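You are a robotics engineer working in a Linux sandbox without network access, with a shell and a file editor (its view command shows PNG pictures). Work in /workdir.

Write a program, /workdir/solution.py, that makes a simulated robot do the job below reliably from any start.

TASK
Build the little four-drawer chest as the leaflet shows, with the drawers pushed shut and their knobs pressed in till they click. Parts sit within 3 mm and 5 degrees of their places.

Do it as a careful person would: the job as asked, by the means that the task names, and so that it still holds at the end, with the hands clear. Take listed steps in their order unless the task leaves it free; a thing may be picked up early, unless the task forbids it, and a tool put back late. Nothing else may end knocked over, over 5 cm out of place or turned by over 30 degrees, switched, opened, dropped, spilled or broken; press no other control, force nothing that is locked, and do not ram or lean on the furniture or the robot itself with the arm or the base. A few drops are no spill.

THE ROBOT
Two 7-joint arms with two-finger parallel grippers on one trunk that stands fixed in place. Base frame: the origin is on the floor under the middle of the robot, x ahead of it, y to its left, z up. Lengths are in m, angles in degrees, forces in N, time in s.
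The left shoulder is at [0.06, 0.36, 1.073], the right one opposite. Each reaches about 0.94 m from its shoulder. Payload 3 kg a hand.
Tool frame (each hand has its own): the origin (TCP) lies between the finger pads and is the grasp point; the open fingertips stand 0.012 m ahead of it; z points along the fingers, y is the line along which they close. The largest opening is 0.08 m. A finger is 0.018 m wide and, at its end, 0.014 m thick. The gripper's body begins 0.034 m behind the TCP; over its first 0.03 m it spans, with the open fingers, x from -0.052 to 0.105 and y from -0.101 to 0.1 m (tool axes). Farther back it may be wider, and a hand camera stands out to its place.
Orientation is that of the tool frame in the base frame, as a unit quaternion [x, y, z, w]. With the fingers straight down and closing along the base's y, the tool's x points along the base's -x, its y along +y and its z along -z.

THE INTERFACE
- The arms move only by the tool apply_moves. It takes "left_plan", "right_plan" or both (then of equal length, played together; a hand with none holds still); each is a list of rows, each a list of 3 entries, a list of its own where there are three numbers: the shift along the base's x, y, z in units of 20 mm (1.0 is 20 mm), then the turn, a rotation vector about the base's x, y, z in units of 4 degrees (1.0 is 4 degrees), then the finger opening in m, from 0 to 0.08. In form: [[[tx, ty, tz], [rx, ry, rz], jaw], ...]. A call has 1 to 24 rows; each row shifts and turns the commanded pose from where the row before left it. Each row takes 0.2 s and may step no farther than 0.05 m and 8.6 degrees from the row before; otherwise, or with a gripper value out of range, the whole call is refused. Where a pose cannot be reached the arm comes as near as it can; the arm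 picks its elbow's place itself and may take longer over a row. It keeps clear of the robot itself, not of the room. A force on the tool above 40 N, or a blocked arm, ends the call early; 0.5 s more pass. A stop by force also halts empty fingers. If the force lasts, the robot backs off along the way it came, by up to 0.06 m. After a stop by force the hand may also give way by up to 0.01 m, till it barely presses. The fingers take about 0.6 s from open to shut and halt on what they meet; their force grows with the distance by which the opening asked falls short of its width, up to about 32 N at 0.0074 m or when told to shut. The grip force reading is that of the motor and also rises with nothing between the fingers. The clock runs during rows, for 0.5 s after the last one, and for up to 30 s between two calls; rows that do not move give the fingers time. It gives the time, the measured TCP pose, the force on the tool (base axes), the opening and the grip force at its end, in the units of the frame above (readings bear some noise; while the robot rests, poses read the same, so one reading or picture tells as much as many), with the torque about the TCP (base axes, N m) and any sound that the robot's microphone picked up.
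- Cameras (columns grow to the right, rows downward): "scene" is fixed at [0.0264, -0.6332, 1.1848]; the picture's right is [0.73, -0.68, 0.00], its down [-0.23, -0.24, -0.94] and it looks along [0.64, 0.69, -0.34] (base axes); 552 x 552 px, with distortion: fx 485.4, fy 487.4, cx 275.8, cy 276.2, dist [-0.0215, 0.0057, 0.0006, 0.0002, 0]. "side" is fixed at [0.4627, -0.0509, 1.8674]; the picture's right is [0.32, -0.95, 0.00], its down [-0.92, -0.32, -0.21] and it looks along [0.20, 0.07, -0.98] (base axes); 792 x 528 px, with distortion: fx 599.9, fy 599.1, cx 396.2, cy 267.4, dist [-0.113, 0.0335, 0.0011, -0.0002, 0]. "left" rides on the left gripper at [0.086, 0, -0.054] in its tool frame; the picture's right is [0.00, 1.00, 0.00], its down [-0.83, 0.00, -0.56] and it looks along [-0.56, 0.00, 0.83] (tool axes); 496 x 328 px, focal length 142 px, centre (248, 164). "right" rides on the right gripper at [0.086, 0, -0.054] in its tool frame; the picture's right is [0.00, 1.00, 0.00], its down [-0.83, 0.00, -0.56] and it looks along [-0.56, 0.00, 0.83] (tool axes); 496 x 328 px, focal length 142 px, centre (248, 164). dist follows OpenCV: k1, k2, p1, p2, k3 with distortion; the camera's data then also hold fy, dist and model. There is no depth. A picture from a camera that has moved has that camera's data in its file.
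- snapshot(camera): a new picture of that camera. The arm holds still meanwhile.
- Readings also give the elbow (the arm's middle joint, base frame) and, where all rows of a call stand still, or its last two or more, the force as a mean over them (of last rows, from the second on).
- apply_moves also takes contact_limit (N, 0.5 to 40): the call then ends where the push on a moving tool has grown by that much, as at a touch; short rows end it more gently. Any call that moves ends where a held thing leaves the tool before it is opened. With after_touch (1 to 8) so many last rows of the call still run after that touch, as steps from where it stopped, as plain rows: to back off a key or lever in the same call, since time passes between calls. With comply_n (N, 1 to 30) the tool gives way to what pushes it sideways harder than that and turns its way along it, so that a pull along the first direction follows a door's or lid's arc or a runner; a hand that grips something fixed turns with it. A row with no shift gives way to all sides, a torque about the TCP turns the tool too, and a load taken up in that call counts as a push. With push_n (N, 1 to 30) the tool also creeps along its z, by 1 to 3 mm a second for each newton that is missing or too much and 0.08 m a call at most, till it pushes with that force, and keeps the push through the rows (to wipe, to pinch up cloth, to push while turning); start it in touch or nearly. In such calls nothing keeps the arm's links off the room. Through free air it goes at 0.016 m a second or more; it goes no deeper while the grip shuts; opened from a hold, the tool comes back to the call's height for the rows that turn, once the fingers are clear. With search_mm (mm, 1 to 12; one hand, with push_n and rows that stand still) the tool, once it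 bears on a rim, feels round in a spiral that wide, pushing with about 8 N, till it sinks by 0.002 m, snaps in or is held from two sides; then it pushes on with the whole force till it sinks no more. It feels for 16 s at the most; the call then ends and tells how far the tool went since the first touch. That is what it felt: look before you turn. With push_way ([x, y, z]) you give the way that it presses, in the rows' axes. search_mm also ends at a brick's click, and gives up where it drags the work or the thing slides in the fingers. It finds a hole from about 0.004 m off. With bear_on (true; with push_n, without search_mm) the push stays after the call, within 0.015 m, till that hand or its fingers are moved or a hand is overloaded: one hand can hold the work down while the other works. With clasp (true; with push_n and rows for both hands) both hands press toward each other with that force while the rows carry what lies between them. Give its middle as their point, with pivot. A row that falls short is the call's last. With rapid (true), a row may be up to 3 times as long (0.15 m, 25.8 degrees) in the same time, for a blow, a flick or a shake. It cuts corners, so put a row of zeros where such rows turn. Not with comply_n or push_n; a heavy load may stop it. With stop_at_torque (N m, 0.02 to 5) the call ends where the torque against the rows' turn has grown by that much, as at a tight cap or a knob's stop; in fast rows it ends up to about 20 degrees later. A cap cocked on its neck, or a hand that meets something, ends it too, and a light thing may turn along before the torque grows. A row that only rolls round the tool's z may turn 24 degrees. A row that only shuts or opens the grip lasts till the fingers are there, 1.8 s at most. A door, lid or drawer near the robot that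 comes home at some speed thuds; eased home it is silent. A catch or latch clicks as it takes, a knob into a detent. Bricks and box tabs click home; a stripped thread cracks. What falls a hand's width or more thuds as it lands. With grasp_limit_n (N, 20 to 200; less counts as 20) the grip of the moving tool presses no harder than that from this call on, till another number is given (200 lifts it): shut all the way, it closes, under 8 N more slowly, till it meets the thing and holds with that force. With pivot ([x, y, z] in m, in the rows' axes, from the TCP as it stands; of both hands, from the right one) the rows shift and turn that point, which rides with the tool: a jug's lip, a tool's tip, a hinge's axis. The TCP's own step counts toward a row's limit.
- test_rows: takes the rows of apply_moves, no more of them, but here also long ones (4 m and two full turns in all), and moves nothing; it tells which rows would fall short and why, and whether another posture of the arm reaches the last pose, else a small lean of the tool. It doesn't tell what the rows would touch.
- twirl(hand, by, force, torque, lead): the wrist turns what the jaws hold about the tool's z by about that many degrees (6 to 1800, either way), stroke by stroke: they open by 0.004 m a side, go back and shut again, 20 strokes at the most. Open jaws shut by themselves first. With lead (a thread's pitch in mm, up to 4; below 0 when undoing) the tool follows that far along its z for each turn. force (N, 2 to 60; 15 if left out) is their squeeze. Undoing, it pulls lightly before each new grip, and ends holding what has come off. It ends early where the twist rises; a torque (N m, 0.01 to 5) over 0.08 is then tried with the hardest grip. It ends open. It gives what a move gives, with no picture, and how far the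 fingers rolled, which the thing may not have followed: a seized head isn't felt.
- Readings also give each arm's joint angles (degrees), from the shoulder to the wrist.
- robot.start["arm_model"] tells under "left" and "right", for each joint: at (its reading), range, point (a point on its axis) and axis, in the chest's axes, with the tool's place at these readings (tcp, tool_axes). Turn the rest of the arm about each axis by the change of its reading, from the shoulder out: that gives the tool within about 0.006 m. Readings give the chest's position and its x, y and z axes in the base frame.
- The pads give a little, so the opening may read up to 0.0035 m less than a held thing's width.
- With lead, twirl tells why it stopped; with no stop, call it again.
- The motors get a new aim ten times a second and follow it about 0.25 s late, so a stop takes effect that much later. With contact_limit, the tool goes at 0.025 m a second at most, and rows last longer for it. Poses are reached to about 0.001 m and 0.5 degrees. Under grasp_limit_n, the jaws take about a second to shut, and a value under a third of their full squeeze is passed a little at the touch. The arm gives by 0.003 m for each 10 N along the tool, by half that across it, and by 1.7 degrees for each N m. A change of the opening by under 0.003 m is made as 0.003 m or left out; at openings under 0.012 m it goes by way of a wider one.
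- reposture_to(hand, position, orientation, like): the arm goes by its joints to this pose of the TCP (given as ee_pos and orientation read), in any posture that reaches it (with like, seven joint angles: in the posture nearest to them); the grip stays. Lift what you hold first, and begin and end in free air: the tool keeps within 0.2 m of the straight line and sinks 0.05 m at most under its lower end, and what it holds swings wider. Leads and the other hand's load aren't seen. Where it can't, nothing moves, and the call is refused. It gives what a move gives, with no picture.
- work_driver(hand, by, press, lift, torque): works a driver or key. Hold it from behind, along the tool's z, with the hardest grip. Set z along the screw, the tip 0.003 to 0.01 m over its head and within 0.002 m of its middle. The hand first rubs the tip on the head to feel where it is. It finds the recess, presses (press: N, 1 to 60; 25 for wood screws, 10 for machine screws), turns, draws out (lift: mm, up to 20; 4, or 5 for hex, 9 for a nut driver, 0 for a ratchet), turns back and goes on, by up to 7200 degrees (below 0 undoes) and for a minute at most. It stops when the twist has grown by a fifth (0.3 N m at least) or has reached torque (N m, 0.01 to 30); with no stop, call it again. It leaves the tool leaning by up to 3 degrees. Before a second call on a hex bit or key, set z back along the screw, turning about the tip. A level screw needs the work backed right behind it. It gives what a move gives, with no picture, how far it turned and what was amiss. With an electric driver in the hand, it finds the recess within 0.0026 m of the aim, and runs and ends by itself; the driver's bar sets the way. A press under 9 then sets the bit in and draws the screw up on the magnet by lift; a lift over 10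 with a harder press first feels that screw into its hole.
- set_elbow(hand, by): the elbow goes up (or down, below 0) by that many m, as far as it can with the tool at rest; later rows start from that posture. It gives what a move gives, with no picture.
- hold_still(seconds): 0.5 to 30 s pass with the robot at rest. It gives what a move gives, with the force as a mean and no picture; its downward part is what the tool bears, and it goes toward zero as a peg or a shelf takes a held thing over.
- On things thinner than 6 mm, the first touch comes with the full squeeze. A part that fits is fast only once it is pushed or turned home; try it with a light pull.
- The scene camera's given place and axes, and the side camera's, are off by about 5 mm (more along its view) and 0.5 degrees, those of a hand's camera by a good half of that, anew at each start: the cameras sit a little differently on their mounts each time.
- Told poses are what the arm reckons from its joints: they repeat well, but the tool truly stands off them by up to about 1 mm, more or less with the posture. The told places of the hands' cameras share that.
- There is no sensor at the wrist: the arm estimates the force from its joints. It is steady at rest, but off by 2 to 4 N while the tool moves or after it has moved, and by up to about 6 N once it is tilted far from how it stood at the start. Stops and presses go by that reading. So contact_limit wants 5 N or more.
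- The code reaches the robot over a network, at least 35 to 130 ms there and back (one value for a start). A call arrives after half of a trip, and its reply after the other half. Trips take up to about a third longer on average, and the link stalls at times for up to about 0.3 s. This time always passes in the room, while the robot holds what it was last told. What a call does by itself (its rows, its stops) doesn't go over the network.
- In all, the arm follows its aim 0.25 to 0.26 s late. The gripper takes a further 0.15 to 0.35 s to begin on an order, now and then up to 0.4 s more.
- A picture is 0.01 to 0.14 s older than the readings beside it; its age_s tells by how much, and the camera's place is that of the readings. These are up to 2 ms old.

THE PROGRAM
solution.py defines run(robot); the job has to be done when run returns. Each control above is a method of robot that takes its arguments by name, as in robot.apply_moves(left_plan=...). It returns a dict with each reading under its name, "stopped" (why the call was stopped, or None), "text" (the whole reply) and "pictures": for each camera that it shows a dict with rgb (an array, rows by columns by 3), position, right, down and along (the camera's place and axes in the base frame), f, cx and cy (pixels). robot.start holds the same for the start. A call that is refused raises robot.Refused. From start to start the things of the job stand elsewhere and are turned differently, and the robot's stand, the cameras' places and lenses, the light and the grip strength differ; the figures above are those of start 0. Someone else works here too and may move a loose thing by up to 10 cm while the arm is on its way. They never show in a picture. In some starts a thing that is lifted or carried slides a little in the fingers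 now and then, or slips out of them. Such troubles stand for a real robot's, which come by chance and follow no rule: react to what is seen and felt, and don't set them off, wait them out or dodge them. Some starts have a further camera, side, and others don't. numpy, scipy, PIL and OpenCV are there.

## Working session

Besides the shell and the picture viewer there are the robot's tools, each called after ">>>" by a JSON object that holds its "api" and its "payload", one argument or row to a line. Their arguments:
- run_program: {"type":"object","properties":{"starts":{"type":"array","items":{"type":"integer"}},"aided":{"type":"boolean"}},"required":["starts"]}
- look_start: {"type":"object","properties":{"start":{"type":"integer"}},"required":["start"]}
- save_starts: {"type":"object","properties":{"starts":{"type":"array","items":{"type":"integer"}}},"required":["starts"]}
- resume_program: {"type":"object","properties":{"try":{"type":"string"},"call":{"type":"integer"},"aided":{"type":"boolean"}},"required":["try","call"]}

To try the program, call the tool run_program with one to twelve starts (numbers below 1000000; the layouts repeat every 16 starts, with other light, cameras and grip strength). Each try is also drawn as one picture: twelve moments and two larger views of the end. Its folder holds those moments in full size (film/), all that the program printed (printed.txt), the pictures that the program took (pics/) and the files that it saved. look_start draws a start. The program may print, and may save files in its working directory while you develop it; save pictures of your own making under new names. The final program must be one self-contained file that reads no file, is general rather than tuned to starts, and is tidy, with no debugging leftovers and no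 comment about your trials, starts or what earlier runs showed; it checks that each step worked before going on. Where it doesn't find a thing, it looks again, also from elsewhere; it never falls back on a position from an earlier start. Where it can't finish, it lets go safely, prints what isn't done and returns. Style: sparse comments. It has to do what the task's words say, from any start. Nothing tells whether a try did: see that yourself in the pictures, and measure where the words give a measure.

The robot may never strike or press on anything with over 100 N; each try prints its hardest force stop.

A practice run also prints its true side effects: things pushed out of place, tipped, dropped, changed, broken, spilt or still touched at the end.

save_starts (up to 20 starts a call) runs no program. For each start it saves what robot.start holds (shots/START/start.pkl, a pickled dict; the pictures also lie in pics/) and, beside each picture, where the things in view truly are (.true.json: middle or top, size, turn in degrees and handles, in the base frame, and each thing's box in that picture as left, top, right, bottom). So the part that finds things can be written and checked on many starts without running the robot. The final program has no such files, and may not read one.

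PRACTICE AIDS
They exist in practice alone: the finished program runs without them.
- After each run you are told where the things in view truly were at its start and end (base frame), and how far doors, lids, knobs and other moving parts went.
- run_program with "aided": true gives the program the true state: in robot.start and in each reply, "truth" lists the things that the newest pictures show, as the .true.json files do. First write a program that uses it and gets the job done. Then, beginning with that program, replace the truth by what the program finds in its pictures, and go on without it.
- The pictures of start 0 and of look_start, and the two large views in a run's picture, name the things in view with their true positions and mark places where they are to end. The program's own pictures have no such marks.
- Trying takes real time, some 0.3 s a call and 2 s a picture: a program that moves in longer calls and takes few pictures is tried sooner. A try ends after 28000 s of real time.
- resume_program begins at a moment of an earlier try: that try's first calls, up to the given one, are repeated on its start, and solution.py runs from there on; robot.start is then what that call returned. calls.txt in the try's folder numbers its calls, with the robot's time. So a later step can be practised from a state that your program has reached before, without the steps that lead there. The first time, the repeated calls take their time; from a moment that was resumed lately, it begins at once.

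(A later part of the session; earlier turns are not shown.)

```bash
cd /workdir && sed -n 1990,2420p solution.py
```

```text
                yield giver.other, poses, Carry(part, grip, way, 0)

    def offers(self, part, ways):
        """Options for lifting a panel by its rib to where the other hand can take it."""
        bench, y = self.world.bench, self.world.gap_middle(0.1)[0]
        for yaw, lean, grip, hand in itertools.product((0, 35, -35, 70, -70), (45, 60), RIB_GRIPS, (1, -1)):
            side = np.sign(grip.pose[0, 3])
            X = flat(0.08, y, 0.17, 90 * hand * side + yaw) @ turn("y", -side * lean)
            ribbed = np.isclose((side * part.shape.points[:, 0]).max(), 12 * MM)
            for arm, poses, carry in self.carries([part] * int(ribbed), [grip], bench, [X]):
                onward = self.receipts(arm, poses[-1], bench.pose @ X, part, ways)
                if arm.hand == HANDS[hand < 0] and any(self.postures(taker, way) for taker, way, _ in onward):
                    yield arm, poses, carry

    def hand_over(self, part, ways):
        """Gets a lying panel into a hand by its top edge; returns what fetch does."""
        taken = self.fetch(self.offers(part, ways))
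        if not taken:
            return None
        giver, (X,) = taken
        self.travel(giver, self.tool_for(giver, self.world.bench.pose @ X))
        self.sight_held(giver.look(), part)
        held, origin = part.pose, part.origin
        part.pose, part.hand, self.steadying = giver.pose @ held, None, giver
        try:
            taken = self.fetch(self.receipts(giver, giver.pose, part.pose, part, ways))
        finally:
            self.steadying = None
            part.origin = origin if giver.held else part.holder.pose @ part.home
            if giver.held:
                part.pose, part.hand = held, giver.hand
        if not taken:
            raise Trouble(f"the other hand cannot take the {part.name}")
        self.retire(giver)
        return taken


# ---------------------------------------------------------------- the job

DRAWER_WAY = [mm(0, -128, 6), mm(0, -106, 0.75), mm(0, -40, 0.75)]
KNOB_WAY = [KNOB_SEAT @ mm(0, -45, 0), KNOB_SEAT]
HOLD_SPOTS = [(x, 42, 132) for x in (0, -30, 30)] + [(x, y, 132) for y in (42, 28, 14) for x in (-71, 71)]
DRAWER_PUSH = tool_at((0, -0.0615, 0.026), 90, FRONT_TILT, True)


def either_way(seat):
    return [seat, seat @ turn("z", 180)]


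# Leaning fingertips set into a slot of the plinth, by which it can be slid and turned.
WEDGES = [Grip(on_tips(mm(x, y, 22) @ turn("z", heading) @ tool_at((-0.0045, 0, -0.004), 0, 22, flip)), jaw, 0)
          for x, y, jaw in [(0, -3.5, 0.055)] + [(x, y, jaw) for y, jaw in ((3, 0.06), (-18, 0.03), (24, 0.03))
                                                 for x in (-PITCH, PITCH)]
          for flip in (False, True) for heading in (0, 180)]
# A finger's corner hooked into an end of the middle slot: it reaches farther, but only draws the plinth along.
HOOKS = [Grip(on_tips(mm(0, y, 19) @ turn("z", heading) @ mm(5, -3.75 * side, 0) @ turn("x", 18 * side)
                      @ tool_at((0, 0, 0), 0, tilt, flip), 0.07), 0.07, 0)
         for y, heading in ((-50.25, 90), (43.25, -90)) for tilt, flip in ((28, False), (36, True)) for side in (1, -1)]


class Job(Handler):
    def __init__(self, robot):
        super().__init__(robot)
        self.station = None

    # ---- where the chest is built

    def front_poses(self, chest):
        """Where the tool has to be for the drawers and knobs of a chest with this pose."""
        return [chest @ seat @ X @ grip.pose for seat in DRAWER_SEATS
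                for way, grip in ((DRAWER_WAY, DRAWER_GRIPS[0]), (KNOB_WAY, KNOB_GRIPS[0])) for X in way]

    def holds(self, arm, chest):
        """Options for bearing on the top with shut fingers, out of the way of the hand that works at the front."""
        things = [hand_at(T, 0.06) for T in self.front_poses(chest)[8:]]
        carcass = Thing("chest", self.world.carcass, chest)
        tilts, headings, rolls = range(0, 76, 15), range(0, 360, 30), (0, 180, 90, 270)
        for tilt, spot, heading, roll in itertools.product(tilts, HOLD_SPOTS, headings, rolls):
            T = on_tips(chest @ mm(*spot) @ tool_at((0, 0, 0), heading, tilt) @ turn("z", roll))
            poses = [raised(T, 0.05), T]
            if (in_range(arm, poses) and clear(poses[::-1], 0, things, 0.012)
                    and clear([raised(T, 0.004)], 0, [carcass])):
                yield arm, poses, None

    def worth(self, chest):
        """In how many ways, up to five, the chest could be held there; 0 if it could not be built there."""
        world, back = self.world, self.world.panels[3]
        arm, front = self.nearest_arms(world.board.pose)[0], self.front_poses(chest)
        fixed = [world.bench, world.rack, world.board]
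        if any(touch(PLINTH, raised(chest, 0.008), t.shape, t.pose, 0.006) for t in fixed):
            return 0
        if not (clear(front, 0.06, fixed + world.knobs + world.drawers, 0.002) and self.postures(arm, front)):
            return 0
        backs = ([back.pose @ grip.pose, raised(chest @ S @ grip.pose, 0.12), chest @ S @ grip.pose]
                 for grip in BACK_GRIPS for S in either_way(back.seat))
        if not any(self.postures(hand, poses) for poses in backs for hand in self.arms):
            return 0
        holds = (1 for _, poses, _ in self.holds(arm.other, chest) if self.postures(arm.other, poses))
        return sum(itertools.islice(holds, 5))

    def choose_station(self):
        best = 0
        for yaw, x, aside in itertools.product((0, 20, -20, 50, -50), (0.135, 0.115, 0.1, 0.085), (0.025, 0.012, 0)):
            y, to_rack = self.world.gap_middle(x)
            station = self.world.bench.pose @ flat(x, y + to_rack * aside, 0, yaw) @ FACING
            if best < 5 and (worth := self.worth(station)) > best:
                best, self.station = worth, station
        if not best:
            raise Trouble("no place to build the chest at")

    # ---- step 1: the plinth

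    def plinth_path(self):
        world, start = self.world, self.world.chest.pose
        things = world.obstacles(world.chest, world.bench, world.leaflet, *world.dowels)
        spots = [move(world.bench.pose, (x, world.gap_middle(x)[0] + dy, 0))
                 for x in (0.16, 0.135, 0.19, 0.11, 0.22) for dy in (0, 0.008, -0.008)]
        ways = [[]] + [[frame(p, start[:3, :3]), frame(p, self.station[:3, :3])] for p in spots]
        for margin, way in itertools.product((0.012, 0.005, 0.001), ways):
            path = sampled([start, *way, self.station], 0.01, 5)
            midway = [T for T in path
                      if all(np.dot(apart(T, end), (1, 0.002)) > 2 * margin for end in (start, self.station))]
            if not any(touch(PLINTH, T, t.shape, t.pose, margin) for T in midway for t in things):
                return path
        raise Trouble("no room to slide the plinth")

    def clear_dowels(self, path):
        """Stands dowels aside that are in the plinth's way or would be shut in; returns one that stays in its way."""
        world = self.world
        for dowel in world.dowels:
            others, walls = world.obstacles(world.chest, *world.panels), Thing("chest", world.walls, self.station)
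            tools = (dowel.pose @ grip.pose for grip in DOWEL_GRIPS + HALF_GRIPS)
            takes = ([backed(T, 0.06), T, raised(T, 0.11)] for T in tools)
            in_way = any(touch(PLINTH, T, DOWEL, dowel.pose, 0.01) for T in path)
            if in_way or not any(clear(poses, 0.024, others) and clear(sampled(poses, 0.02, 9), 0.024, [walls], 0.005)
                                 and any(self.postures(arm, poses) for arm in self.arms) for poses in takes):
                if not self.relocate(dowel, world.free_places(dowel, path[::2])) and in_way:
                    return dowel

    def path_away(self, dowel):
        """A short slide of the plinth that gives the fingers room at a dowel."""
        start, things = self.world.chest.pose, self.world.obstacles(self.world.chest, self.world.bench)
        ends = [shifted(start, move(turn("z", heading), (0.03, 0, 0))) for heading in range(0, 360, 30)]
        for end in sorted(ends, key=lambda T: -PLINTH.distance(move(inv(T), dowel.pose[:3, 3]))):
            path = sampled([start, end], 0.005, 5)
            if not any(touch(PLINTH, T, t.shape, t.pose, MM) for T in path[1:] for t in things):
                return path
        raise Trouble("a dowel is in the plinth's way")

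    def strokes(self, path):
        """Options for sliding the plinth along the path, or along as much of it as may be."""
        legs = [(WEDGES, path[:max(2, int(share * len(path)))]) for share in (1, 0.7, 0.45, 0.25)]
        for length in (0.075, 0.035):
            leg = [frame(T[:3, 3], path[0][:3, :3]) for T in path if apart(path[0], T)[0] < length]
            way = unit(move(inv(path[0]), leg[-1][:3, 3]))
            legs.append(([hook for hook in HOOKS if np.sign(hook.pose[1, 3]) * way[1] > 0.6], leg))
        for wedge, leg in ((wedge, leg) for wedges, leg in legs for wedge in wedges):
            poses = [T @ wedge.pose for T in leg]
            before, after = [raised(poses[0], 0.06), raised(poses[0], 0.03)], [poses[-1], raised(poses[-1], 0.04)]
            for arm in self.nearest_arms(poses[0], poses[-1]):
                things = self.obstacles(arm, self.world.chest)
                if in_range(arm, poses) and clear(before + poses[::2] + after, wedge.jaw, things, 0.004):
                    yield arm, before[1:] + poses[:-1:max(4, len(poses) // 10)] + after, (wedge, leg)

    def bring_plinth(self):
        chest = self.world.chest
        for _ in range(10):
            off, angle = apart(chest.pose, self.station)
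            if off < 0.006 and angle < 3:
                self.station = chest.pose
                self.clear_dowels([chest.pose])
                return
            path = self.plinth_path()
            if dowel := self.clear_dowels(path):
                path = self.path_away(dowel)
            option = self.choose(self.strokes(path))
            if not option:
                raise Trouble("no way to slide the plinth")
            arm, _, (wedge, leg) = option
            arm.jaw = wedge.jaw
            self.travel(arm, raised(chest.pose @ wedge.pose, 0.06))
            for height in (0.02, 0.008):
                view = arm.look()
                self.sight(view, chest)
                if self.world.slot_contrast([view]) < -0.05:
                    chest.pose = chest.pose @ turn("z", 180)
                if np.any(np.greater(apart(chest.pose, path[0]), (0.008, 6))):
                    raise Trouble("the plinth is not as it was")
                arm.go(raised(chest.pose @ wedge.pose, height), pace=0.02)
            arm.feel(-UP * 0.012)
            if arm.pose[2, 3] > (chest.pose @ wedge.pose)[2, 3] + 0.006:
                raise Trouble("the fingertips missed the plinth's slot", chest)
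            arm.press(-UP, 8, 3)
            poses = [T @ wedge.pose for T in sampled([chest.pose] + leg[1:], 0.005, 3)]
            steps = [between(A, B) * [1, 1, 0, 0, 0, 1] for A, B in zip(poses, poses[1:])]
            arm.play(steps, push_n=8, push_way=[0, 0, -1])
            slid = arm.pose @ inv(wedge.pose)
            chest.pose = flat(*slid[:2, 3], self.world.level, yaw_of(slid))
            arm.shift(UP * 0.05)
            self.sight(arm.look(), chest)
        raise Trouble("the plinth does not get to its place")

    # ---- steps 2 to 6: the carcass

    def fit_from_above(self, part, choices, depth, insert, lean=np.eye(4), aside=0):
        """Fits the part by the first of the choices (grip, seat) that the arms can manage."""
        chest = self.world.chest
        ways = [(grip, [S @ frame((aside, 0, depth + 0.018)), raised(S @ lean, 0.004), S]) for grip, S in choices]
        taken = self.fetch(option for grip, way in ways for option in self.carries([part], [grip], chest, way))
        if not taken and not upright(part.pose):
            taken = self.hand_over(part, ways)
        if not taken:
            raise Trouble(f"no way to fit the {part.name}", part)
        arm, (above, _, seat) = taken
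        self.travel(arm, self.tool_for(arm, chest.pose @ above))
        self.lower(arm, seat, depth, insert)

    def fit_panel(self, panel):
        """It comes down over the plinth's flat face, not over the edges of its slot."""
        seat = self.world.chest.pose @ panel.seat
        side = np.sign(move(inv(seat), self.nearest_arms(panel.pose, seat)[0].chain.shoulder)[0])
        corner = np.array([side * 6 * MM, panel.shape.low[1], 0])
        insert = functools.partial(self.into_slot, corner=corner, ways=itertools.cycle(SLOT_WAYS))
        self.fit_from_above(panel, itertools.product(PANEL_GRIPS + END_GRIPS, [panel.seat]), 0.008, insert,
                            leaning(corner, 7, 5), 0.022 if panel.shape is LEFT_SIDE else -0.022)

    def fit_back(self, back):
        self.fit_from_above(back, itertools.product(BACK_GRIPS, either_way(back.seat)), 0.096, self.into_grooves)

    def fetch_dowel(self, seat):
        """The camera had best look along the panel: then a dowel that misses its hole cannot pass beside it."""
        world = self.world
        loose = [dowel for dowel in world.dowels if not dowel.fitted]
        ways = [(grip, [raised(S, 0.032), raised(S, 0.009)]) for kind in (DOWEL_GRIPS, HALF_GRIPS)
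                for heading in (90, 60, 120, 30, 150, 0) for grip in kind
                for S in either_way(seat @ turn("z", heading - yaw_of(grip.pose)))]

        def options(dowels):
            return (option for grip, way in ways for option in self.carries(dowels, [grip], world.chest, way))

        for _ in range(3):
            taken = self.fetch(options(loose))
            if taken:
                return taken
            if not any(self.relocate(dowel, self.handy(dowel, world.free_places(dowel), options)) for dowel in loose):
                break
        raise Trouble("no way to take a dowel", min(loose, key=lambda dowel: dowel.match))

    def fit_dowel(self, seat):
        chest, hole = self.world.chest, Part("hole", DOWEL_HOLE, seat)
        arm, (above, _) = self.fetch_dowel(seat)
        turned = frame(R=above[:3, :3])
        self.travel(arm, self.tool_for(arm, chest.pose @ above))
        for _ in range(3):
            self.align(arm, hole, raised(turned, 0.024))
            if self.into_hole(arm, hole.pose @ turned, 0.014):
                return self.leave_seated(arm, seat, hole.pose, True)
            arm.shift(UP * 0.024, 0.006)
        raise Trouble("the dowel does not go into its hole", chest)

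    def fit_top(self):
        top = self.world.top
        self.fit_from_above(top, itertools.product(TOP_GRIPS, either_way(top.seat)), 0.016, self.onto_dowels)

    # ---- steps 7 and 8: drawers and knobs

    def steady_chest(self):
        if self.steadying:
            return self.renew_hold()
        chest = self.world.chest
        option = self.choose(self.holds(self.nearest_arms(self.world.board.pose)[1], chest.pose))
        if not option:
            raise Trouble("no way to hold the chest")
        arm, (above, T), _ = option
        arm.jaw = 0
        self.travel(arm, above)
        if self.sight(arm.look(), chest, enough=0.35) > 0.008:
            raise Trouble("the chest has been moved")
        arm.go(raised(T, 0.008), pace=0.02)
        arm.feel(-UP * 0.014)
        arm.press(-UP, 26, bear_on=True)
        self.steadying = arm

    def renew_hold(self):
        """An overload of either arm ends the push."""
        if self.steadying.force[2] < 12:
            self.steadying.press(-UP, 26, bear_on=True)

    def fetch_from_board(self, parts, grips, ref, way):
        """Picks up a drawer or knob for the front. One that is out of the wrist's reach is first set down nearer."""
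        loose, homes = [part for part in parts if not part.fitted], [part.holder.pose @ part.home for part in parts]
        options = functools.partial(self.carries, grips=grips, ref=ref, way=way)
        for _ in range(3):
            self.steady_chest()
            taken = self.fetch(options(loose))
            if taken:
                return taken[0]
            self.leave_chest()
            if not any(self.relocate(part, self.handy(part, homes, options)) for part in loose):
                break
        raise Trouble(f"no way to take a {parts[0].name}", min(loose, key=lambda part: part.match))

    def fit_drawer(self, seat):
        world, chest = self.world, self.world.chest
        arm = self.fetch_from_board(world.drawers, DRAWER_GRIPS, chest, [seat @ X for X in DRAWER_WAY])
        drawer = arm.held
        self.travel(arm, self.tool_for(arm, chest.pose @ seat @ DRAWER_WAY[0]))
        for _ in range(4):
            self.renew_hold()
            self.align(arm, chest, seat @ DRAWER_WAY[1], seat @ DRAWER_WAY[0])
            inward, goal = chest.pose[:3, 1], chest.pose @ seat @ mm(0, 0, 0.75)
            if self.enter(arm, goal, inward, 0.093, 0.007):
                arm.feel(inward * (self.short(arm, goal, inward) - 0.04), 10)
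            if self.short(arm, goal, inward) < 0.046:
                self.release(arm, -inward * 0.035)
                return world.attach(drawer, seat)
            arm.shift(inward * (self.short(arm, goal, inward) - 0.112), 0.006)
        raise Trouble("the drawer does not go into its opening")

    def shut(self, seat):
        """Pushes a drawer home with the shut fingertips."""
        self.steady_chest()
        arm, chest = self.steadying.other, self.world.chest
        inward, home = chest.pose[:3, 1], chest.pose @ seat @ DRAWER_PUSH
        arm.grip(0)
        if not self.choose([(arm, [shifted(home, -inward * 0.055), shifted(home, -inward * 0.003)], None)]):
            raise Trouble("no way to shut the drawer")
        self.travel(arm, shifted(home, -inward * 0.055))
        for limit in (7, 14, 22):
            arm.feel(inward * (between(arm.pose, home)[:3] @ inward + 0.004), limit)
            stop = arm.pose
            if between(stop, home)[:3] @ inward < 1.5 * MM:
                break
        arm.shift(-inward * 0.05)
        self.sight(arm.look(), chest, 0.4)
        if between(stop, chest.pose @ seat @ DRAWER_PUSH)[:3] @ inward > 5 * MM:
            raise Trouble("the drawer is not shut")

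    def fit_knob(self, drawer):
        chest = self.world.chest
        arm = self.fetch_from_board(self.world.knobs, KNOB_GRIPS, drawer, KNOB_WAY)
        knob, clicks = arm.held, arm.clicks
        self.travel(arm, self.tool_for(arm, drawer.pose @ KNOB_WAY[0]))
        for higher in (0, 3.5):  # no picture shows if it has slid down in the fingers
            self.renew_hold()
            self.align(arm, drawer, KNOB_SEAT @ mm(0, -38, higher))
            inward, goal = chest.pose[:3, 1], drawer.pose @ KNOB_SEAT @ mm(0, 0, higher)
            if not self.advance(arm, shifted(goal, -inward * 0.01)):
                self.advance(arm, shifted(goal, inward * 0.004))
            if arm.clicks == clicks and self.short(arm, goal, inward) > 2.6 * MM:
                arm.press(inward, 9, 2, search_mm=4)
            for force in (12, 17, 23):
                if arm.clicks == clicks and self.short(arm, goal, inward) < 3.5 * MM:
                    arm.press(inward, force, 6)
            if arm.clicks > clicks:
                self.release(arm, -inward * 0.045)
                return self.world.attach(knob, drawer.seat @ KNOB_SEAT)
            arm.shift(inward * (self.short(arm, goal, inward) - 0.05), 0.008)
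        raise Trouble("the knob does not click in")

    # ---- the whole

    def attempt(self, step, *arguments):
        """Does a step, and again after a trouble, unless its part has been fitted by then."""
        lost, troubles, fitted = [], [], self.world.fitted
        while True:
            try:
                self.recover(lost, len(troubles) > 1)
                if fitted == self.world.fitted:
                    step(*arguments)
                return
            except Trouble as trouble:
                print("trouble:", trouble)
                troubles.append(str(trouble))
                if len(troubles) > 9 or troubles.count(troubles[-1]) > 3:
                    raise
                if trouble.missing and trouble.missing not in lost:
                    lost.append(trouble.missing)

    def recover(self, lost, afresh):
        for arm in self.arms:
            self.let_go(arm)
        if lost or afresh:
            self.leave_chest()
        while lost:
            self.search(lost[-1])
            lost.pop()

    def build(self):
        world = self.world
        self.attempt(self.find_bench)
        self.attempt(self.survey)
        self.choose_station()
        self.attempt(self.bring_plinth)
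        for panel in world.panels:
            self.attempt(self.fit_back if panel.shape is BACK else self.fit_panel, panel)
        for seat in DOWEL_SEATS:
            self.attempt(self.fit_dowel, seat)
        self.attempt(self.fit_top)
        for seat in DRAWER_SEATS:
            self.attempt(self.fit_drawer, seat)
            self.attempt(self.shut, seat)
        for drawer in sorted(world.drawers, key=lambda drawer: drawer.seat[2, 3]):
            self.attempt(self.fit_knob, drawer)

    def withdraw(self):
        """Lets go of everything and takes the hands clear."""
        for step, arm in itertools.product((self.let_go, self.retire), self.arms):
            try:
                self.leave_chest()
                step(arm)
            except Trouble as trouble:
                print("trouble:", trouble)


def run(robot):
    job = Job(robot)
    try:
        job.build()
    except Trouble as trouble:
        print("Not finished:", trouble, "- not fitted:", ", ".join(p.name for p in job.world.parts[1:] if not p.fitted))
    job.withdraw()
```

```bash
cd /workdir && cat > unused.py <<'E'
import ast,collections,re
src=open('solution.py').read(); t=ast.parse(src)
loads=collections.Counter()
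for n in ast.walk(t):
    if isinstance(n,ast.Name) and isinstance(n.ctx,ast.Load): loads[n.id]+=1
    if isinstance(n,ast.Attribute) and isinstance(n.ctx,ast.Load): loads[n.attr]+=1
for n in ast.walk(t):
    if isinstance(n,(ast.FunctionDef,ast.ClassDef)) and not loads[n.name] and not n.name.startswith('__'): print('def',n.name,n.lineno)
    if isinstance(n,ast.Name) and isinstance(n.ctx,ast.Store) and not loads[n.id] and n.id!='_': print('name',n.id,n.lineno)
    if isinstance(n,ast.Attribute) and isinstance(n.ctx,ast.Store) and not loads[n.attr]: print('attr',n.attr,n.lineno)
    if isinstance(n,(ast.Import,ast.ImportFrom)):
        for a in n.names:
            if not loads[(a.asname or a.name).split('.')[0]]: print('import',a.name)
    if isinstance(n,ast.FunctionDef):
        l={x.id for x in ast.walk(n) if isinstance(x,ast.Name) and isinstance(x.ctx,ast.Load)}
        for a in n.args.args+n.args.kwonlyargs:
            if a.arg not in l and a.arg!='self': print('arg',n.name,a.arg,n.lineno)
        for x in ast.walk(n):
            if isinstance(x,ast.Name) and isinstance(x.ctx,ast.Store) and x.id not in l and x.id!='_': print('local',n.name,x.id,x.lineno)
E
python3 unused.py
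```

```text
local joined kept 205
local joined kept 206
def run 2405
```

```bash
cd /workdir && cat build.py && python3 - <<'E'
import re,ast
s=open('solution.py').read()
t=re.sub(r"\n+(# -{40,} )", r"\n\n\n\1", s)
assert ast.dump(ast.parse(s))==ast.dump(ast.parse(t))
open('solution.py','w').write(t)
print(len(s.splitlines()),len(t.splitlines()))
E
cp solution.py solution_084.py.txt; python3 -c "import solution"
```

```text
import glob,sys
if len(sys.argv)>1:
    s=''.join(open(f).read() for f in sorted(glob.glob('/workdir/src/[a-z]_*.py')))+open('/workdir/devlib.py').read()+'\n'+open(sys.argv[1]).read()
else:
    s=''.join(open(f).read() for f in sorted(glob.glob('/workdir/src/[a-z]_*.py')))
compile(s,'solution.py','exec')
open('/workdir/solution.py','w').write(s)
2411 2412
```

>>> {"api": "run_program", "payload": {
  "starts": [122,123,124,125,126,127,128,129,130,131,132,133],
  "aided": false
}}

```text
start 122: the program ran to its end; ended at 990 s after 729 calls; force stops 0; side effects: none; picture: runs/084_start122/film.png
truly, at the start (base frame, m): chest plinth middle [0.716, 0.089, 0.751], turned -8.0 degrees; left side panel middle [0.638, 0.462, 0.801], turned -90.0 degrees; right side panel middle [0.638, 0.338, 0.801], turned -90.0 degrees; middle panel middle [0.635, 0.4, 0.801], turned -90.0 degrees; back panel middle [0.65, 0.26, 0.797], turned 0.0 degrees; dowel middle [0.628, 0.207, 0.755], turned 138.0 degrees; dowel middle [0.733, 0.267, 0.764], turned 92.0 degrees; chest top middle [0.823, 0.345, 0.768], turned -179.0 degrees; small drawer middle [0.782, -0.071, 0.771], turned -90.0 degrees; small drawer middle [0.782, -0.144, 0.771], turned -90.0 degrees; small drawer middle [0.782, -0.217, 0.771], turned -90.0 degrees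; small drawer middle [0.782, -0.29, 0.771], turned -90.0 degrees; drawer knob middle [0.656, -0.07, 0.758], turned -90.0 degrees; drawer knob middle [0.656, -0.143, 0.758], turned -90.0 degrees; drawer knob middle [0.656, -0.216, 0.758], turned -90.0 degrees; drawer knob middle [0.656, -0.289, 0.758], turned -90.0 degrees
truly, at the end (base frame, m): chest plinth middle [0.687, 0.107, 0.751], turned -90.0 degrees; left side panel middle [0.689, 0.171, 0.806], turned -89.0 degrees; right side panel middle [0.69, 0.043, 0.806], turned -89.0 degrees; middle panel middle [0.683, 0.106, 0.806], turned -89.0 degrees; back panel middle [0.734, 0.107, 0.81], turned -90.0 degrees; dowel middle [0.686, 0.174, 0.859], turned -33.0 degrees; dowel middle [0.687, 0.039, 0.859], turned 2.0 degrees; chest top middle [0.686, 0.107, 0.877], turned -89.0 degrees; small drawer middle [0.684, 0.073, 0.835], turned -89.0 degrees; small drawer middle [0.684, 0.14, 0.784], turned -90.0 degrees; small drawer middle [0.684, 0.073, 0.784], turned -89.0 degrees; small drawer middle [0.684, 0.14, 0.835], turned -89.0 degrees; drawer knob middle [0.631, 0.14, 0.835], turned -89.0 degrees; drawer knob middle [0.631, 0.14, 0.784], turned -90.0 degrees; drawer knob middle [0.632, 0.072, 0.784], turned -89.0 degrees; drawer knob middle [0.632, 0.072, 0.835], turned -89.0 degrees
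trouble: the drawer is not where it was

start 123: the program ran to its end; ended at 973 s after 725 calls; force stops 0; side effects: none; picture: runs/084_start123/film.png
truly, at the start (base frame, m): chest plinth middle [0.853, 0.009, 0.751], turned 9.0 degrees; left side panel middle [0.673, 0.409, 0.801], turned -88.0 degrees; right side panel middle [0.678, 0.285, 0.801], turned -88.0 degrees; middle panel middle [0.673, 0.347, 0.801], turned -88.0 degrees; back panel middle [0.693, 0.207, 0.797], turned 2.0 degrees; dowel middle [0.721, 0.098, 0.755], turned 50.0 degrees; dowel middle [0.648, 0.226, 0.764], turned 96.0 degrees; chest top middle [0.851, 0.328, 0.768], turned 109.0 degrees; small drawer middle [0.832, -0.121, 0.771], turned -90.0 degrees; small drawer middle [0.832, -0.194, 0.771], turned -90.0 degrees; small drawer middle [0.832, -0.267, 0.771], turned -90.0 degrees; small drawer middle [0.832, -0.34, 0.771], turned -90.0 degrees; drawer knob middle [0.706, -0.12, 0.758], turned -90.0 degrees; drawer knob middle [0.706, -0.193, 0.758], turned -90.0 degrees; drawer knob middle [0.706, -0.266, 0.758], turned -90.0 degrees; drawer knob middle [0.706, -0.339, 0.758], turned -90.0 degrees
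truly, at the end (base frame, m): chest plinth middle [0.737, 0.05, 0.751], turned -91.0 degrees; left side panel middle [0.741, 0.114, 0.806], turned -91.0 degrees; right side panel middle [0.739, -0.014, 0.806], turned -91.0 degrees; middle panel middle [0.733, 0.05, 0.806], turned -91.0 degrees; back panel middle [0.784, 0.049, 0.81], turned -91.0 degrees; dowel middle [0.737, 0.117, 0.859], turned 61.0 degrees; dowel middle [0.736, -0.018, 0.859], turned -27.0 degrees; chest top middle [0.736, 0.049, 0.877], turned 89.0 degrees; small drawer middle [0.734, 0.017, 0.835], turned -91.0 degrees; small drawer middle [0.735, 0.084, 0.784], turned -91.0 degrees; small drawer middle [0.734, 0.017, 0.784], turned -91.0 degrees; small drawer middle [0.735, 0.084, 0.835], turned -91.0 degrees; drawer knob middle [0.682, 0.085, 0.835], turned -91.0 degrees; drawer knob middle [0.682, 0.085, 0.784], turned -91.0 degrees; drawer knob middle [0.681, 0.018, 0.784], turned -91.0 degrees; drawer knob middle [0.681, 0.018, 0.835], turned -91.0 degrees
trouble: the drawer is not where it was

start 124: the program ran to its end; ended at 1316 s after 937 calls; force stops 0; side effects: none; picture: runs/084_start124/film.png
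truly, at the start (base frame, m): chest plinth middle [0.754, -0.084, 0.751], turned -177.0 degrees; left side panel middle [0.638, 0.312, 0.801], turned -90.0 degrees; right side panel middle [0.638, 0.188, 0.801], turned -90.0 degrees; middle panel middle [0.635, 0.25, 0.801], turned -90.0 degrees; back panel middle [0.65, 0.11, 0.797], turned 0.0 degrees; dowel middle [0.838, 0.051, 0.755], turned -35.0 degrees; dowel middle [0.644, 0.134, 0.764], turned -6.0 degrees; chest top middle [0.83, 0.247, 0.768], turned 11.0 degrees; small drawer middle [0.782, -0.221, 0.771], turned -90.0 degrees; small drawer middle [0.782, -0.294, 0.771], turned -90.0 degrees; small drawer middle [0.782, -0.367, 0.771], turned -90.0 degrees; small drawer middle [0.782, -0.44, 0.771], turned -90.0 degrees; drawer knob middle [0.656, -0.22, 0.758], turned -90.0 degrees; drawer knob middle [0.656, -0.293, 0.758], turned -90.0 degrees; drawer knob middle [0.656, -0.366, 0.758], turned -90.0 degrees; drawer knob middle [0.656, -0.439, 0.758], turned -90.0 degrees
truly, at the end (base frame, m): chest plinth middle [0.697, -0.031, 0.751], turned -100.0 degrees; left side panel middle [0.711, 0.032, 0.806], turned -100.0 degrees; right side panel middle [0.689, -0.095, 0.806], turned -100.0 degrees; middle panel middle [0.694, -0.03, 0.806], turned -100.0 degrees; back panel middle [0.744, -0.039, 0.81], turned -100.0 degrees; dowel middle [0.708, 0.035, 0.859], turned 137.0 degrees; dowel middle [0.686, -0.097, 0.859], turned -111.0 degrees; chest top middle [0.696, -0.031, 0.877], turned 81.0 degrees; small drawer middle [0.7, 0.002, 0.835], turned -99.0 degrees; small drawer middle [0.7, 0.002, 0.784], turned -100.0 degrees; small drawer middle [0.689, -0.064, 0.784], turned -100.0 degrees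; small drawer middle [0.689, -0.063, 0.835], turned -100.0 degrees; drawer knob middle [0.649, 0.011, 0.784], turned -100.0 degrees; drawer knob middle [0.637, -0.055, 0.784], turned -100.0 degrees; drawer knob middle [0.649, -0.22, 0.764], turned -103.0 degrees; drawer knob middle [0.656, -0.44, 0.758], turned -90.0 degrees
trouble: the knob does not click in
trouble: the knob does not click in
trouble: the knob does not click in
trouble: the knob does not click in
Not finished: the knob does not click in - not fitted: knob, knob

start 125: the program ran to its end; ended at 919 s after 679 calls; force stops 0; side effects: none; picture: runs/084_start125/film.png
truly, at the start (base frame, m): chest plinth middle [0.859, 0.053, 0.751], turned -10.0 degrees; left side panel middle [0.687, 0.418, 0.801], turned -90.0 degrees; right side panel middle [0.688, 0.294, 0.801], turned -90.0 degrees; middle panel middle [0.684, 0.356, 0.801], turned -90.0 degrees; back panel middle [0.7, 0.216, 0.797], turned 0.0 degrees; dowel middle [0.698, 0.045, 0.755], turned 180.0 degrees; dowel middle [0.694, 0.076, 0.755], turned -47.0 degrees; chest top middle [0.849, 0.362, 0.768], turned -90.0 degrees; small drawer middle [0.833, -0.12, 0.771], turned -91.0 degrees; small drawer middle [0.832, -0.193, 0.771], turned -91.0 degrees; small drawer middle [0.831, -0.266, 0.771], turned -91.0 degrees; small drawer middle [0.83, -0.339, 0.771], turned -91.0 degrees; drawer knob middle [0.708, -0.117, 0.758], turned -91.0 degrees; drawer knob middle [0.707, -0.19, 0.758], turned -91.0 degrees; drawer knob middle [0.706, -0.263, 0.758], turned -91.0 degrees; drawer knob middle [0.705, -0.336, 0.758], turned -91.0 degrees
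truly, at the end (base frame, m): chest plinth middle [0.735, 0.069, 0.751], turned -91.0 degrees; left side panel middle [0.739, 0.133, 0.806], turned -91.0 degrees; right side panel middle [0.737, 0.004, 0.806], turned -91.0 degrees; middle panel middle [0.732, 0.068, 0.806], turned -91.0 degrees; back panel middle [0.782, 0.068, 0.81], turned -91.0 degrees; dowel middle [0.736, 0.136, 0.859], turned 179.0 degrees; chest top middle [0.734, 0.069, 0.877], turned -91.0 degrees; small drawer middle [0.731, 0.035, 0.835], turned -91.0 degrees; small drawer middle [0.733, 0.102, 0.784], turned -91.0 degrees; small drawer middle [0.732, 0.035, 0.784], turned -91.0 degrees; small drawer middle [0.733, 0.102, 0.835], turned -90.0 degrees; drawer knob middle [0.681, 0.103, 0.784], turned -91.0 degrees; drawer knob middle [0.679, 0.035, 0.784], turned -91.0 degrees; drawer knob middle [0.679, 0.036, 0.835], turned -91.0 degrees; drawer knob middle [0.68, 0.102, 0.835], turned -90.0 degrees; net curtain middle [0.501, 0.628, 1.41], its own corners [[0.393, 0.64, 0.91], [0.591, 0.635, 0.904], [0.613, 0.629, 1.905], [0.41, 0.628, 1.912]], 1% lying open

start 126: the program ran to its end; ended at 946 s after 718 calls; force stops 0; side effects: none; picture: runs/084_start126/film.png
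truly, at the start (base frame, m): chest plinth middle [0.761, -0.018, 0.751], turned -100.0 degrees; left side panel middle [0.63, 0.371, 0.801], turned -89.0 degrees; right side panel middle [0.631, 0.247, 0.801], turned -89.0 degrees; middle panel middle [0.627, 0.309, 0.801], turned -89.0 degrees; back panel middle [0.644, 0.169, 0.797], turned 1.0 degrees; dowel middle [0.633, 0.095, 0.755], turned 133.0 degrees; dowel middle [0.661, 0.107, 0.755], turned -144.0 degrees; chest top middle [0.781, 0.306, 0.768], turned 89.0 degrees; small drawer middle [0.782, -0.171, 0.771], turned -90.0 degrees; small drawer middle [0.782, -0.244, 0.771], turned -90.0 degrees; small drawer middle [0.782, -0.317, 0.771], turned -90.0 degrees; small drawer middle [0.782, -0.39, 0.771], turned -90.0 degrees; drawer knob middle [0.656, -0.17, 0.758], turned -90.0 degrees; drawer knob middle [0.656, -0.243, 0.758], turned -90.0 degrees; drawer knob middle [0.656, -0.316, 0.758], turned -90.0 degrees; drawer knob middle [0.656, -0.389, 0.758], turned -90.0 degrees
truly, at the end (base frame, m): chest plinth middle [0.687, 0.016, 0.751], turned -91.0 degrees; left side panel middle [0.691, 0.08, 0.806], turned -91.0 degrees; right side panel middle [0.689, -0.049, 0.806], turned -91.0 degrees; middle panel middle [0.684, 0.015, 0.806], turned -91.0 degrees; back panel middle [0.734, 0.015, 0.81], turned -91.0 degrees; dowel middle [0.688, 0.083, 0.859], turned -55.0 degrees; dowel middle [0.685, -0.052, 0.859], turned -146.0 degrees; chest top middle [0.686, 0.015, 0.877], turned 89.0 degrees; small drawer middle [0.684, -0.018, 0.835], turned -91.0 degrees; small drawer middle [0.685, 0.049, 0.784], turned -91.0 degrees; small drawer middle [0.684, -0.018, 0.784], turned -91.0 degrees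; small drawer middle [0.685, 0.049, 0.835], turned -91.0 degrees; drawer knob middle [0.633, 0.05, 0.784], turned -91.0 degrees; drawer knob middle [0.632, -0.018, 0.784], turned -91.0 degrees; drawer knob middle [0.632, -0.017, 0.835], turned -91.0 degrees; drawer knob middle [0.633, 0.05, 0.835], turned -91.0 degrees

start 127: the program ran to its end; ended at 1032 s after 749 calls; force stops 0; side effects: none; picture: runs/084_start127/film.png
truly, at the start (base frame, m): chest plinth middle [0.837, -0.005, 0.751], turned -89.0 degrees; left side panel middle [0.674, 0.374, 0.801], turned -91.0 degrees; right side panel middle [0.672, 0.25, 0.801], turned -91.0 degrees; middle panel middle [0.67, 0.312, 0.801], turned -91.0 degrees; back panel middle [0.682, 0.172, 0.797], turned -1.0 degrees; dowel middle [0.685, -0.006, 0.755], turned -61.0 degrees; dowel middle [0.683, 0.049, 0.755], turned 57.0 degrees; chest top middle [0.835, 0.314, 0.768], turned -91.0 degrees; small drawer middle [0.805, -0.172, 0.771], turned -83.0 degrees; small drawer middle [0.814, -0.244, 0.771], turned -83.0 degrees; small drawer middle [0.823, -0.317, 0.771], turned -83.0 degrees; small drawer middle [0.832, -0.389, 0.771], turned -83.0 degrees; drawer knob middle [0.681, -0.187, 0.758], turned -83.0 degrees; drawer knob middle [0.69, -0.259, 0.758], turned -83.0 degrees; drawer knob middle [0.698, -0.331, 0.758], turned -83.0 degrees; drawer knob middle [0.707, -0.404, 0.758], turned -83.0 degrees
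truly, at the end (base frame, m): chest plinth middle [0.739, 0.014, 0.751], turned -91.0 degrees; left side panel middle [0.743, 0.078, 0.806], turned -91.0 degrees; right side panel middle [0.741, -0.05, 0.806], turned -91.0 degrees; middle panel middle [0.735, 0.015, 0.806], turned -91.0 degrees; back panel middle [0.786, 0.014, 0.81], turned -91.0 degrees; dowel middle [0.739, 0.082, 0.859], turned -57.0 degrees; dowel middle [0.738, -0.053, 0.859], turned 56.0 degrees; chest top middle [0.738, 0.015, 0.877], turned -91.0 degrees; small drawer middle [0.737, 0.048, 0.784], turned -91.0 degrees; small drawer middle [0.736, -0.019, 0.784], turned -91.0 degrees; small drawer middle [0.737, 0.048, 0.835], turned -91.0 degrees; small drawer middle [0.736, -0.019, 0.835], turned -91.0 degrees; drawer knob middle [0.685, 0.049, 0.784], turned -91.0 degrees; drawer knob middle [0.684, -0.018, 0.784], turned -91.0 degrees; drawer knob middle [0.685, 0.049, 0.835], turned -91.0 degrees; drawer knob middle [0.684, -0.018, 0.835], turned -91.0 degrees
trouble: the drawer is not where it was

start 128: the program ran to its end; ended at 915 s after 650 calls; force stops 0; side effects: none; picture: runs/084_start128/film.png
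truly, at the start (base frame, m): chest plinth middle [0.708, 0.043, 0.751], turned 106.0 degrees; left side panel middle [0.637, 0.421, 0.801], turned -92.0 degrees; right side panel middle [0.632, 0.297, 0.801], turned -92.0 degrees; middle panel middle [0.632, 0.359, 0.801], turned -92.0 degrees; back panel middle [0.641, 0.218, 0.797], turned -2.0 degrees; dowel middle [0.738, 0.23, 0.764], turned -51.0 degrees; dowel middle [0.643, 0.185, 0.764], turned 33.0 degrees; chest top middle [0.83, 0.371, 0.768], turned 32.0 degrees; small drawer middle [0.782, -0.121, 0.771], turned -90.0 degrees; small drawer middle [0.782, -0.194, 0.771], turned -90.0 degrees; small drawer middle [0.782, -0.267, 0.771], turned -90.0 degrees; small drawer middle [0.782, -0.34, 0.771], turned -90.0 degrees; drawer knob middle [0.656, -0.12, 0.758], turned -90.0 degrees; drawer knob middle [0.656, -0.193, 0.758], turned -90.0 degrees; drawer knob middle [0.656, -0.266, 0.758], turned -90.0 degrees; drawer knob middle [0.656, -0.339, 0.758], turned -90.0 degrees
truly, at the end (base frame, m): chest plinth middle [0.675, 0.066, 0.751], turned -90.0 degrees; left side panel middle [0.677, 0.13, 0.806], turned -89.0 degrees; right side panel middle [0.678, 0.002, 0.806], turned -89.0 degrees; middle panel middle [0.671, 0.066, 0.806], turned -90.0 degrees; back panel middle [0.722, 0.066, 0.81], turned -90.0 degrees; dowel middle [0.675, -0.002, 0.859], turned -168.0 degrees; dowel middle [0.673, 0.133, 0.859], turned -55.0 degrees; chest top middle [0.674, 0.066, 0.877], turned 91.0 degrees; small drawer middle [0.672, 0.033, 0.835], turned -90.0 degrees; small drawer middle [0.672, 0.1, 0.784], turned -90.0 degrees; small drawer middle [0.672, 0.033, 0.784], turned -90.0 degrees; small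 drawer middle [0.672, 0.1, 0.835], turned -90.0 degrees; drawer knob middle [0.619, 0.099, 0.784], turned -90.0 degrees; drawer knob middle [0.62, 0.033, 0.784], turned -90.0 degrees; drawer knob middle [0.62, 0.032, 0.835], turned -90.0 degrees; drawer knob middle [0.619, 0.099, 0.835], turned -90.0 degrees

start 129: the program crashed; ended at 982 s after 719 calls; force stops 0; side effects: none; picture: runs/084_start129/film.png
truly, at the start (base frame, m): chest plinth middle [0.624, -0.445, 0.751], turned 118.0 degrees; left side panel middle [0.82, -0.096, 0.801], turned -140.0 degrees; right side panel middle [0.725, -0.175, 0.801], turned -140.0 degrees; middle panel middle [0.77, -0.133, 0.801], turned -140.0 degrees; back panel middle [0.673, -0.235, 0.797], turned -50.0 degrees; dowel middle [0.725, -0.261, 0.764], turned -18.0 degrees; dowel middle [0.468, -0.349, 0.755], turned 77.0 degrees; chest top middle [0.88, -0.257, 0.768], turned -140.0 degrees; small drawer middle [0.538, -0.567, 0.771], turned -135.0 degrees; small drawer middle [0.486, -0.619, 0.771], turned -135.0 degrees; small drawer middle [0.435, -0.67, 0.771], turned -135.0 degrees; small drawer middle [0.383, -0.722, 0.771], turned -135.0 degrees; drawer knob middle [0.45, -0.478, 0.758], turned -135.0 degrees; drawer knob middle [0.398, -0.53, 0.758], turned -135.0 degrees; drawer knob middle [0.347, -0.581, 0.758], turned -135.0 degrees; drawer knob middle [0.295, -0.633, 0.758], turned -135.0 degrees
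truly, at the end (base frame, m): chest plinth middle [0.569, -0.35, 0.751], turned -116.0 degrees; left side panel middle [0.6, -0.293, 0.806], turned -116.0 degrees; right side panel middle [0.544, -0.409, 0.806], turned -116.0 degrees; middle panel middle [0.566, -0.348, 0.806], turned -116.0 degrees; back panel middle [0.612, -0.37, 0.81], turned -116.0 degrees; dowel middle [0.54, -0.41, 0.859], turned 142.0 degrees; dowel middle [0.599, -0.289, 0.859], turned -127.0 degrees; chest top middle [0.57, -0.349, 0.877], turned -116.0 degrees; small drawer middle [0.552, -0.379, 0.784], turned -116.0 degrees; small drawer middle [0.582, -0.318, 0.784], turned -116.0 degrees; small drawer middle [0.581, -0.318, 0.835], turned -116.0 degrees; small drawer middle [0.552, -0.379, 0.835], turned -116.0 degrees; drawer knob middle [0.535, -0.295, 0.784], turned -116.0 degrees; drawer knob middle [0.505, -0.356, 0.784], turned -116.0 degrees; drawer knob middle [0.347, -0.581, 0.758], turned -135.0 degrees; drawer knob middle [0.295, -0.633, 0.758], turned -135.0 degrees
trouble: no way to take a knob
Traceback (most recent call last):
  File "solution.py", line 2409, in run
    job.build()
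    ~~~~~~~~~^^
  File "solution.py", line 2394, in build
    self.attempt(self.fit_knob, drawer)
    ~~~~~~~~~~~~^^^^^^^^^^^^^^^^^^^^^^^
  File "solution.py", line 2358, in attempt
    self.recover(lost, len(troubles) > 1)
    ~~~~~~~~~~~~^^^^^^^^^^^^^^^^^^^^^^^^^
  File "solution.py", line 2376, in recover
    self.search(lost[-1])
    ~~~~~~~~~~~^^^^^^^^^^
  File "solution.py", line 1517, in search
    found = self.world.find(views, part)
  File "solution.py", line 1213, in find
    {DOWEL: self.find_dowel, KNOB: self.find_knob}.get(part.shape, self.find_by_edges)(views, part)
    ~~~~~~~~~~~~~~~~~~~~~~~~~~~~~~~~~~~~~~~~~~~~~~~~~~~~~~~~~~~~~~~~~~~~~~~~~~~~~~~~~~^^^^^^^^^^^^^
  File "solution.py", line 1208, in find_knob
    places = self.blots(views, knob, mm(0, 0, 9), brassiness, np.arange(0, 360, 7.5))
  File "solution.py", line 1191, in blots
    shown, scores = chart.blend(lift + height, feature)[..., 0], []
                    ~~~~~~~~~~~~~~~~~~~~~~~~~~~~~~~~~~~^^^^^^^^
TypeError: 'float' object is not subscriptable

start 130: the program ran to its end; ended at 1013 s after 728 calls; force stops 0; side effects: none; picture: runs/084_start130/film.png
truly, at the start (base frame, m): chest plinth middle [0.829, 0.03, 0.751], turned 175.0 degrees; left side panel middle [0.638, 0.412, 0.801], turned -90.0 degrees; right side panel middle [0.638, 0.288, 0.801], turned -90.0 degrees; middle panel middle [0.635, 0.35, 0.801], turned -90.0 degrees; back panel middle [0.65, 0.21, 0.797], turned 0.0 degrees; dowel middle [0.656, 0.157, 0.755], turned 144.0 degrees; dowel middle [0.676, 0.13, 0.755], turned 128.0 degrees; chest top middle [0.815, 0.331, 0.768], turned 74.0 degrees; small drawer middle [0.782, -0.121, 0.771], turned -90.0 degrees; small drawer middle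 [0.782, -0.194, 0.771], turned -90.0 degrees; small drawer middle [0.782, -0.267, 0.771], turned -90.0 degrees; small drawer middle [0.782, -0.34, 0.771], turned -90.0 degrees; drawer knob middle [0.656, -0.12, 0.758], turned -90.0 degrees; drawer knob middle [0.656, -0.193, 0.758], turned -90.0 degrees; drawer knob middle [0.656, -0.266, 0.758], turned -90.0 degrees; drawer knob middle [0.656, -0.339, 0.758], turned -90.0 degrees
truly, at the end (base frame, m): chest plinth middle [0.686, 0.062, 0.751], turned -91.0 degrees; left side panel middle [0.691, 0.126, 0.806], turned -91.0 degrees; right side panel middle [0.688, -0.002, 0.806], turned -91.0 degrees; middle panel middle [0.683, 0.062, 0.806], turned -91.0 degrees; back panel middle [0.734, 0.061, 0.81], turned -91.0 degrees; dowel middle [0.687, 0.129, 0.859], turned -35.0 degrees; chest top middle [0.685, 0.063, 0.877], turned 89.0 degrees; small drawer middle [0.683, 0.028, 0.835], turned -91.0 degrees; small drawer middle [0.683, 0.028, 0.784], turned -91.0 degrees; small drawer middle [0.685, 0.096, 0.835], turned -91.0 degrees; small drawer middle [0.685, 0.096, 0.784], turned -91.0 degrees; drawer knob middle [0.631, 0.029, 0.784], turned -91.0 degrees; drawer knob middle [0.632, 0.097, 0.784], turned -91.0 degrees; drawer knob middle [0.631, 0.03, 0.835], turned -91.0 degrees; drawer knob middle [0.632, 0.097, 0.835], turned -91.0 degrees; net curtain middle [0.451, 0.628, 1.41], its own corners [[0.343, 0.64, 0.91], [0.541, 0.635, 0.904], [0.563, 0.629, 1.905], [0.36, 0.628, 1.912]], 1% lying open
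trouble: the drawer slipped out of the fingers

start 131: the program ran to its end; ended at 914 s after 696 calls; force stops 0; side effects: none; picture: runs/084_start131/film.png
truly, at the start (base frame, m): chest plinth middle [0.875, 0.051, 0.751], turned -179.0 degrees; left side panel middle [0.688, 0.412, 0.801], turned -90.0 degrees; right side panel middle [0.688, 0.288, 0.801], turned -90.0 degrees; middle panel middle [0.685, 0.35, 0.801], turned -90.0 degrees; back panel middle [0.7, 0.21, 0.797], turned 0.0 degrees; dowel middle [0.785, 0.235, 0.764], turned 38.0 degrees; dowel middle [0.724, 0.146, 0.755], turned 115.0 degrees; chest top middle [0.833, 0.362, 0.768], turned 88.0 degrees; small drawer middle [0.832, -0.121, 0.771], turned -90.0 degrees; small drawer middle [0.832, -0.194, 0.771], turned -90.0 degrees; small drawer middle [0.832, -0.267, 0.771], turned -90.0 degrees; small drawer middle [0.832, -0.34, 0.771], turned -90.0 degrees; drawer knob middle [0.706, -0.12, 0.758], turned -90.0 degrees; drawer knob middle [0.706, -0.193, 0.758], turned -90.0 degrees; drawer knob middle [0.706, -0.266, 0.758], turned -90.0 degrees; drawer knob middle [0.706, -0.339, 0.758], turned -90.0 degrees
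truly, at the end (base frame, m): chest plinth middle [0.721, 0.062, 0.751], turned -90.0 degrees; left side panel middle [0.723, 0.126, 0.806], turned -90.0 degrees; right side panel middle [0.724, -0.002, 0.806], turned -90.0 degrees; middle panel middle [0.717, 0.062, 0.806], turned -90.0 degrees; back panel middle [0.768, 0.062, 0.81], turned -90.0 degrees; dowel middle [0.72, 0.129, 0.859], turned -55.0 degrees; dowel middle [0.721, -0.005, 0.859], turned 125.0 degrees; chest top middle [0.72, 0.062, 0.877], turned 91.0 degrees; small drawer middle [0.719, 0.029, 0.835], turned -90.0 degrees; small drawer middle [0.719, 0.028, 0.784], turned -90.0 degrees; small drawer middle [0.718, 0.096, 0.835], turned -90.0 degrees; small drawer middle [0.718, 0.096, 0.784], turned -90.0 degrees; drawer knob middle [0.666, 0.028, 0.784], turned -90.0 degrees; drawer knob middle [0.666, 0.095, 0.784], turned -90.0 degrees; drawer knob middle [0.666, 0.029, 0.835], turned -90.0 degrees; drawer knob middle [0.666, 0.095, 0.835], turned -90.0 degrees
trouble: the middle panel does not go into its seat

start 132: the program ran to its end; ended at 993 s after 695 calls; force stops 0; side effects: none; picture: runs/084_start132/film.png
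truly, at the start (base frame, m): chest plinth middle [0.758, -0.007, 0.751], turned 84.0 degrees; left side panel middle [0.634, 0.356, 0.801], turned -89.0 degrees; right side panel middle [0.635, 0.232, 0.801], turned -89.0 degrees; middle panel middle [0.632, 0.294, 0.801], turned -89.0 degrees; back panel middle [0.648, 0.154, 0.797], turned 1.0 degrees; dowel middle [0.642, 0.033, 0.755], turned -110.0 degrees; dowel middle [0.752, 0.129, 0.764], turned -27.0 degrees; chest top middle [0.796, 0.301, 0.768], turned -89.0 degrees; small drawer middle [0.782, -0.171, 0.771], turned -90.0 degrees; small drawer middle [0.782, -0.244, 0.771], turned -90.0 degrees; small drawer middle [0.782, -0.317, 0.771], turned -90.0 degrees; small drawer middle [0.782, -0.39, 0.771], turned -90.0 degrees; drawer knob middle [0.656, -0.17, 0.758], turned -90.0 degrees; drawer knob middle [0.656, -0.243, 0.758], turned -90.0 degrees; drawer knob middle [0.656, -0.316, 0.758], turned -90.0 degrees; drawer knob middle [0.656, -0.389, 0.758], turned -90.0 degrees
truly, at the end (base frame, m): chest plinth middle [0.683, 0.012, 0.751], turned -89.0 degrees; left side panel middle [0.684, 0.077, 0.806], turned -89.0 degrees; right side panel middle [0.687, -0.052, 0.806], turned -89.0 degrees; middle panel middle [0.679, 0.012, 0.806], turned -89.0 degrees; back panel middle [0.73, 0.013, 0.81], turned -88.0 degrees; dowel middle [0.681, 0.079, 0.859], turned 73.0 degrees; dowel middle [0.684, -0.055, 0.859], turned -77.0 degrees; chest top middle [0.682, 0.012, 0.877], turned -89.0 degrees; small drawer middle [0.681, -0.022, 0.835], turned -89.0 degrees; small drawer middle [0.679, 0.046, 0.784], turned -89.0 degrees; small drawer middle [0.68, -0.021, 0.784], turned -88.0 degrees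; small drawer middle [0.678, 0.046, 0.835], turned -88.0 degrees; drawer knob middle [0.626, 0.044, 0.784], turned -89.0 degrees; drawer knob middle [0.628, -0.023, 0.784], turned -88.0 degrees; drawer knob middle [0.629, -0.023, 0.835], turned -89.0 degrees; drawer knob middle [0.626, 0.044, 0.835], turned -88.0 degrees

start 133: the program ran to its end; ended at 919 s after 681 calls; force stops 0; side effects: none; picture: runs/084_start133/film.png
truly, at the start (base frame, m): chest plinth middle [0.808, 0.084, 0.751], turned 84.0 degrees; left side panel middle [0.627, 0.455, 0.801], turned -92.0 degrees; right side panel middle [0.623, 0.331, 0.801], turned -92.0 degrees; middle panel middle [0.622, 0.393, 0.801], turned -92.0 degrees; back panel middle [0.632, 0.252, 0.797], turned -2.0 degrees; dowel middle [0.626, 0.1, 0.755], turned -5.0 degrees; dowel middle [0.638, 0.125, 0.755], turned -8.0 degrees; chest top middle [0.824, 0.4, 0.768], turned 60.0 degrees; small drawer middle [0.782, -0.071, 0.771], turned -90.0 degrees; small drawer middle [0.782, -0.144, 0.771], turned -90.0 degrees; small drawer middle [0.782, -0.217, 0.771], turned -90.0 degrees; small drawer middle [0.782, -0.29, 0.771], turned -90.0 degrees; drawer knob middle [0.656, -0.07, 0.758], turned -90.0 degrees; drawer knob middle [0.656, -0.143, 0.758], turned -90.0 degrees; drawer knob middle [0.656, -0.216, 0.758], turned -90.0 degrees; drawer knob middle [0.656, -0.289, 0.758], turned -90.0 degrees
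truly, at the end (base frame, m): chest plinth middle [0.681, 0.105, 0.751], turned -91.0 degrees; left side panel middle [0.685, 0.169, 0.806], turned -91.0 degrees; right side panel middle [0.683, 0.041, 0.806], turned -91.0 degrees; middle panel middle [0.678, 0.105, 0.806], turned -91.0 degrees; back panel middle [0.728, 0.104, 0.81], turned -91.0 degrees; dowel middle [0.682, 0.172, 0.859], turned -8.0 degrees; chest top middle [0.68, 0.105, 0.877], turned 89.0 degrees; small drawer middle [0.678, 0.071, 0.835], turned -91.0 degrees; small drawer middle [0.679, 0.138, 0.784], turned -91.0 degrees; small drawer middle [0.678, 0.071, 0.784], turned -91.0 degrees; small drawer middle [0.679, 0.139, 0.835], turned -90.0 degrees; drawer knob middle [0.626, 0.139, 0.835], turned -90.0 degrees; drawer knob middle [0.626, 0.139, 0.784], turned -91.0 degrees; drawer knob middle [0.625, 0.072, 0.784], turned -91.0 degrees; drawer knob middle [0.625, 0.071, 0.835], turned -91.0 degrees
```

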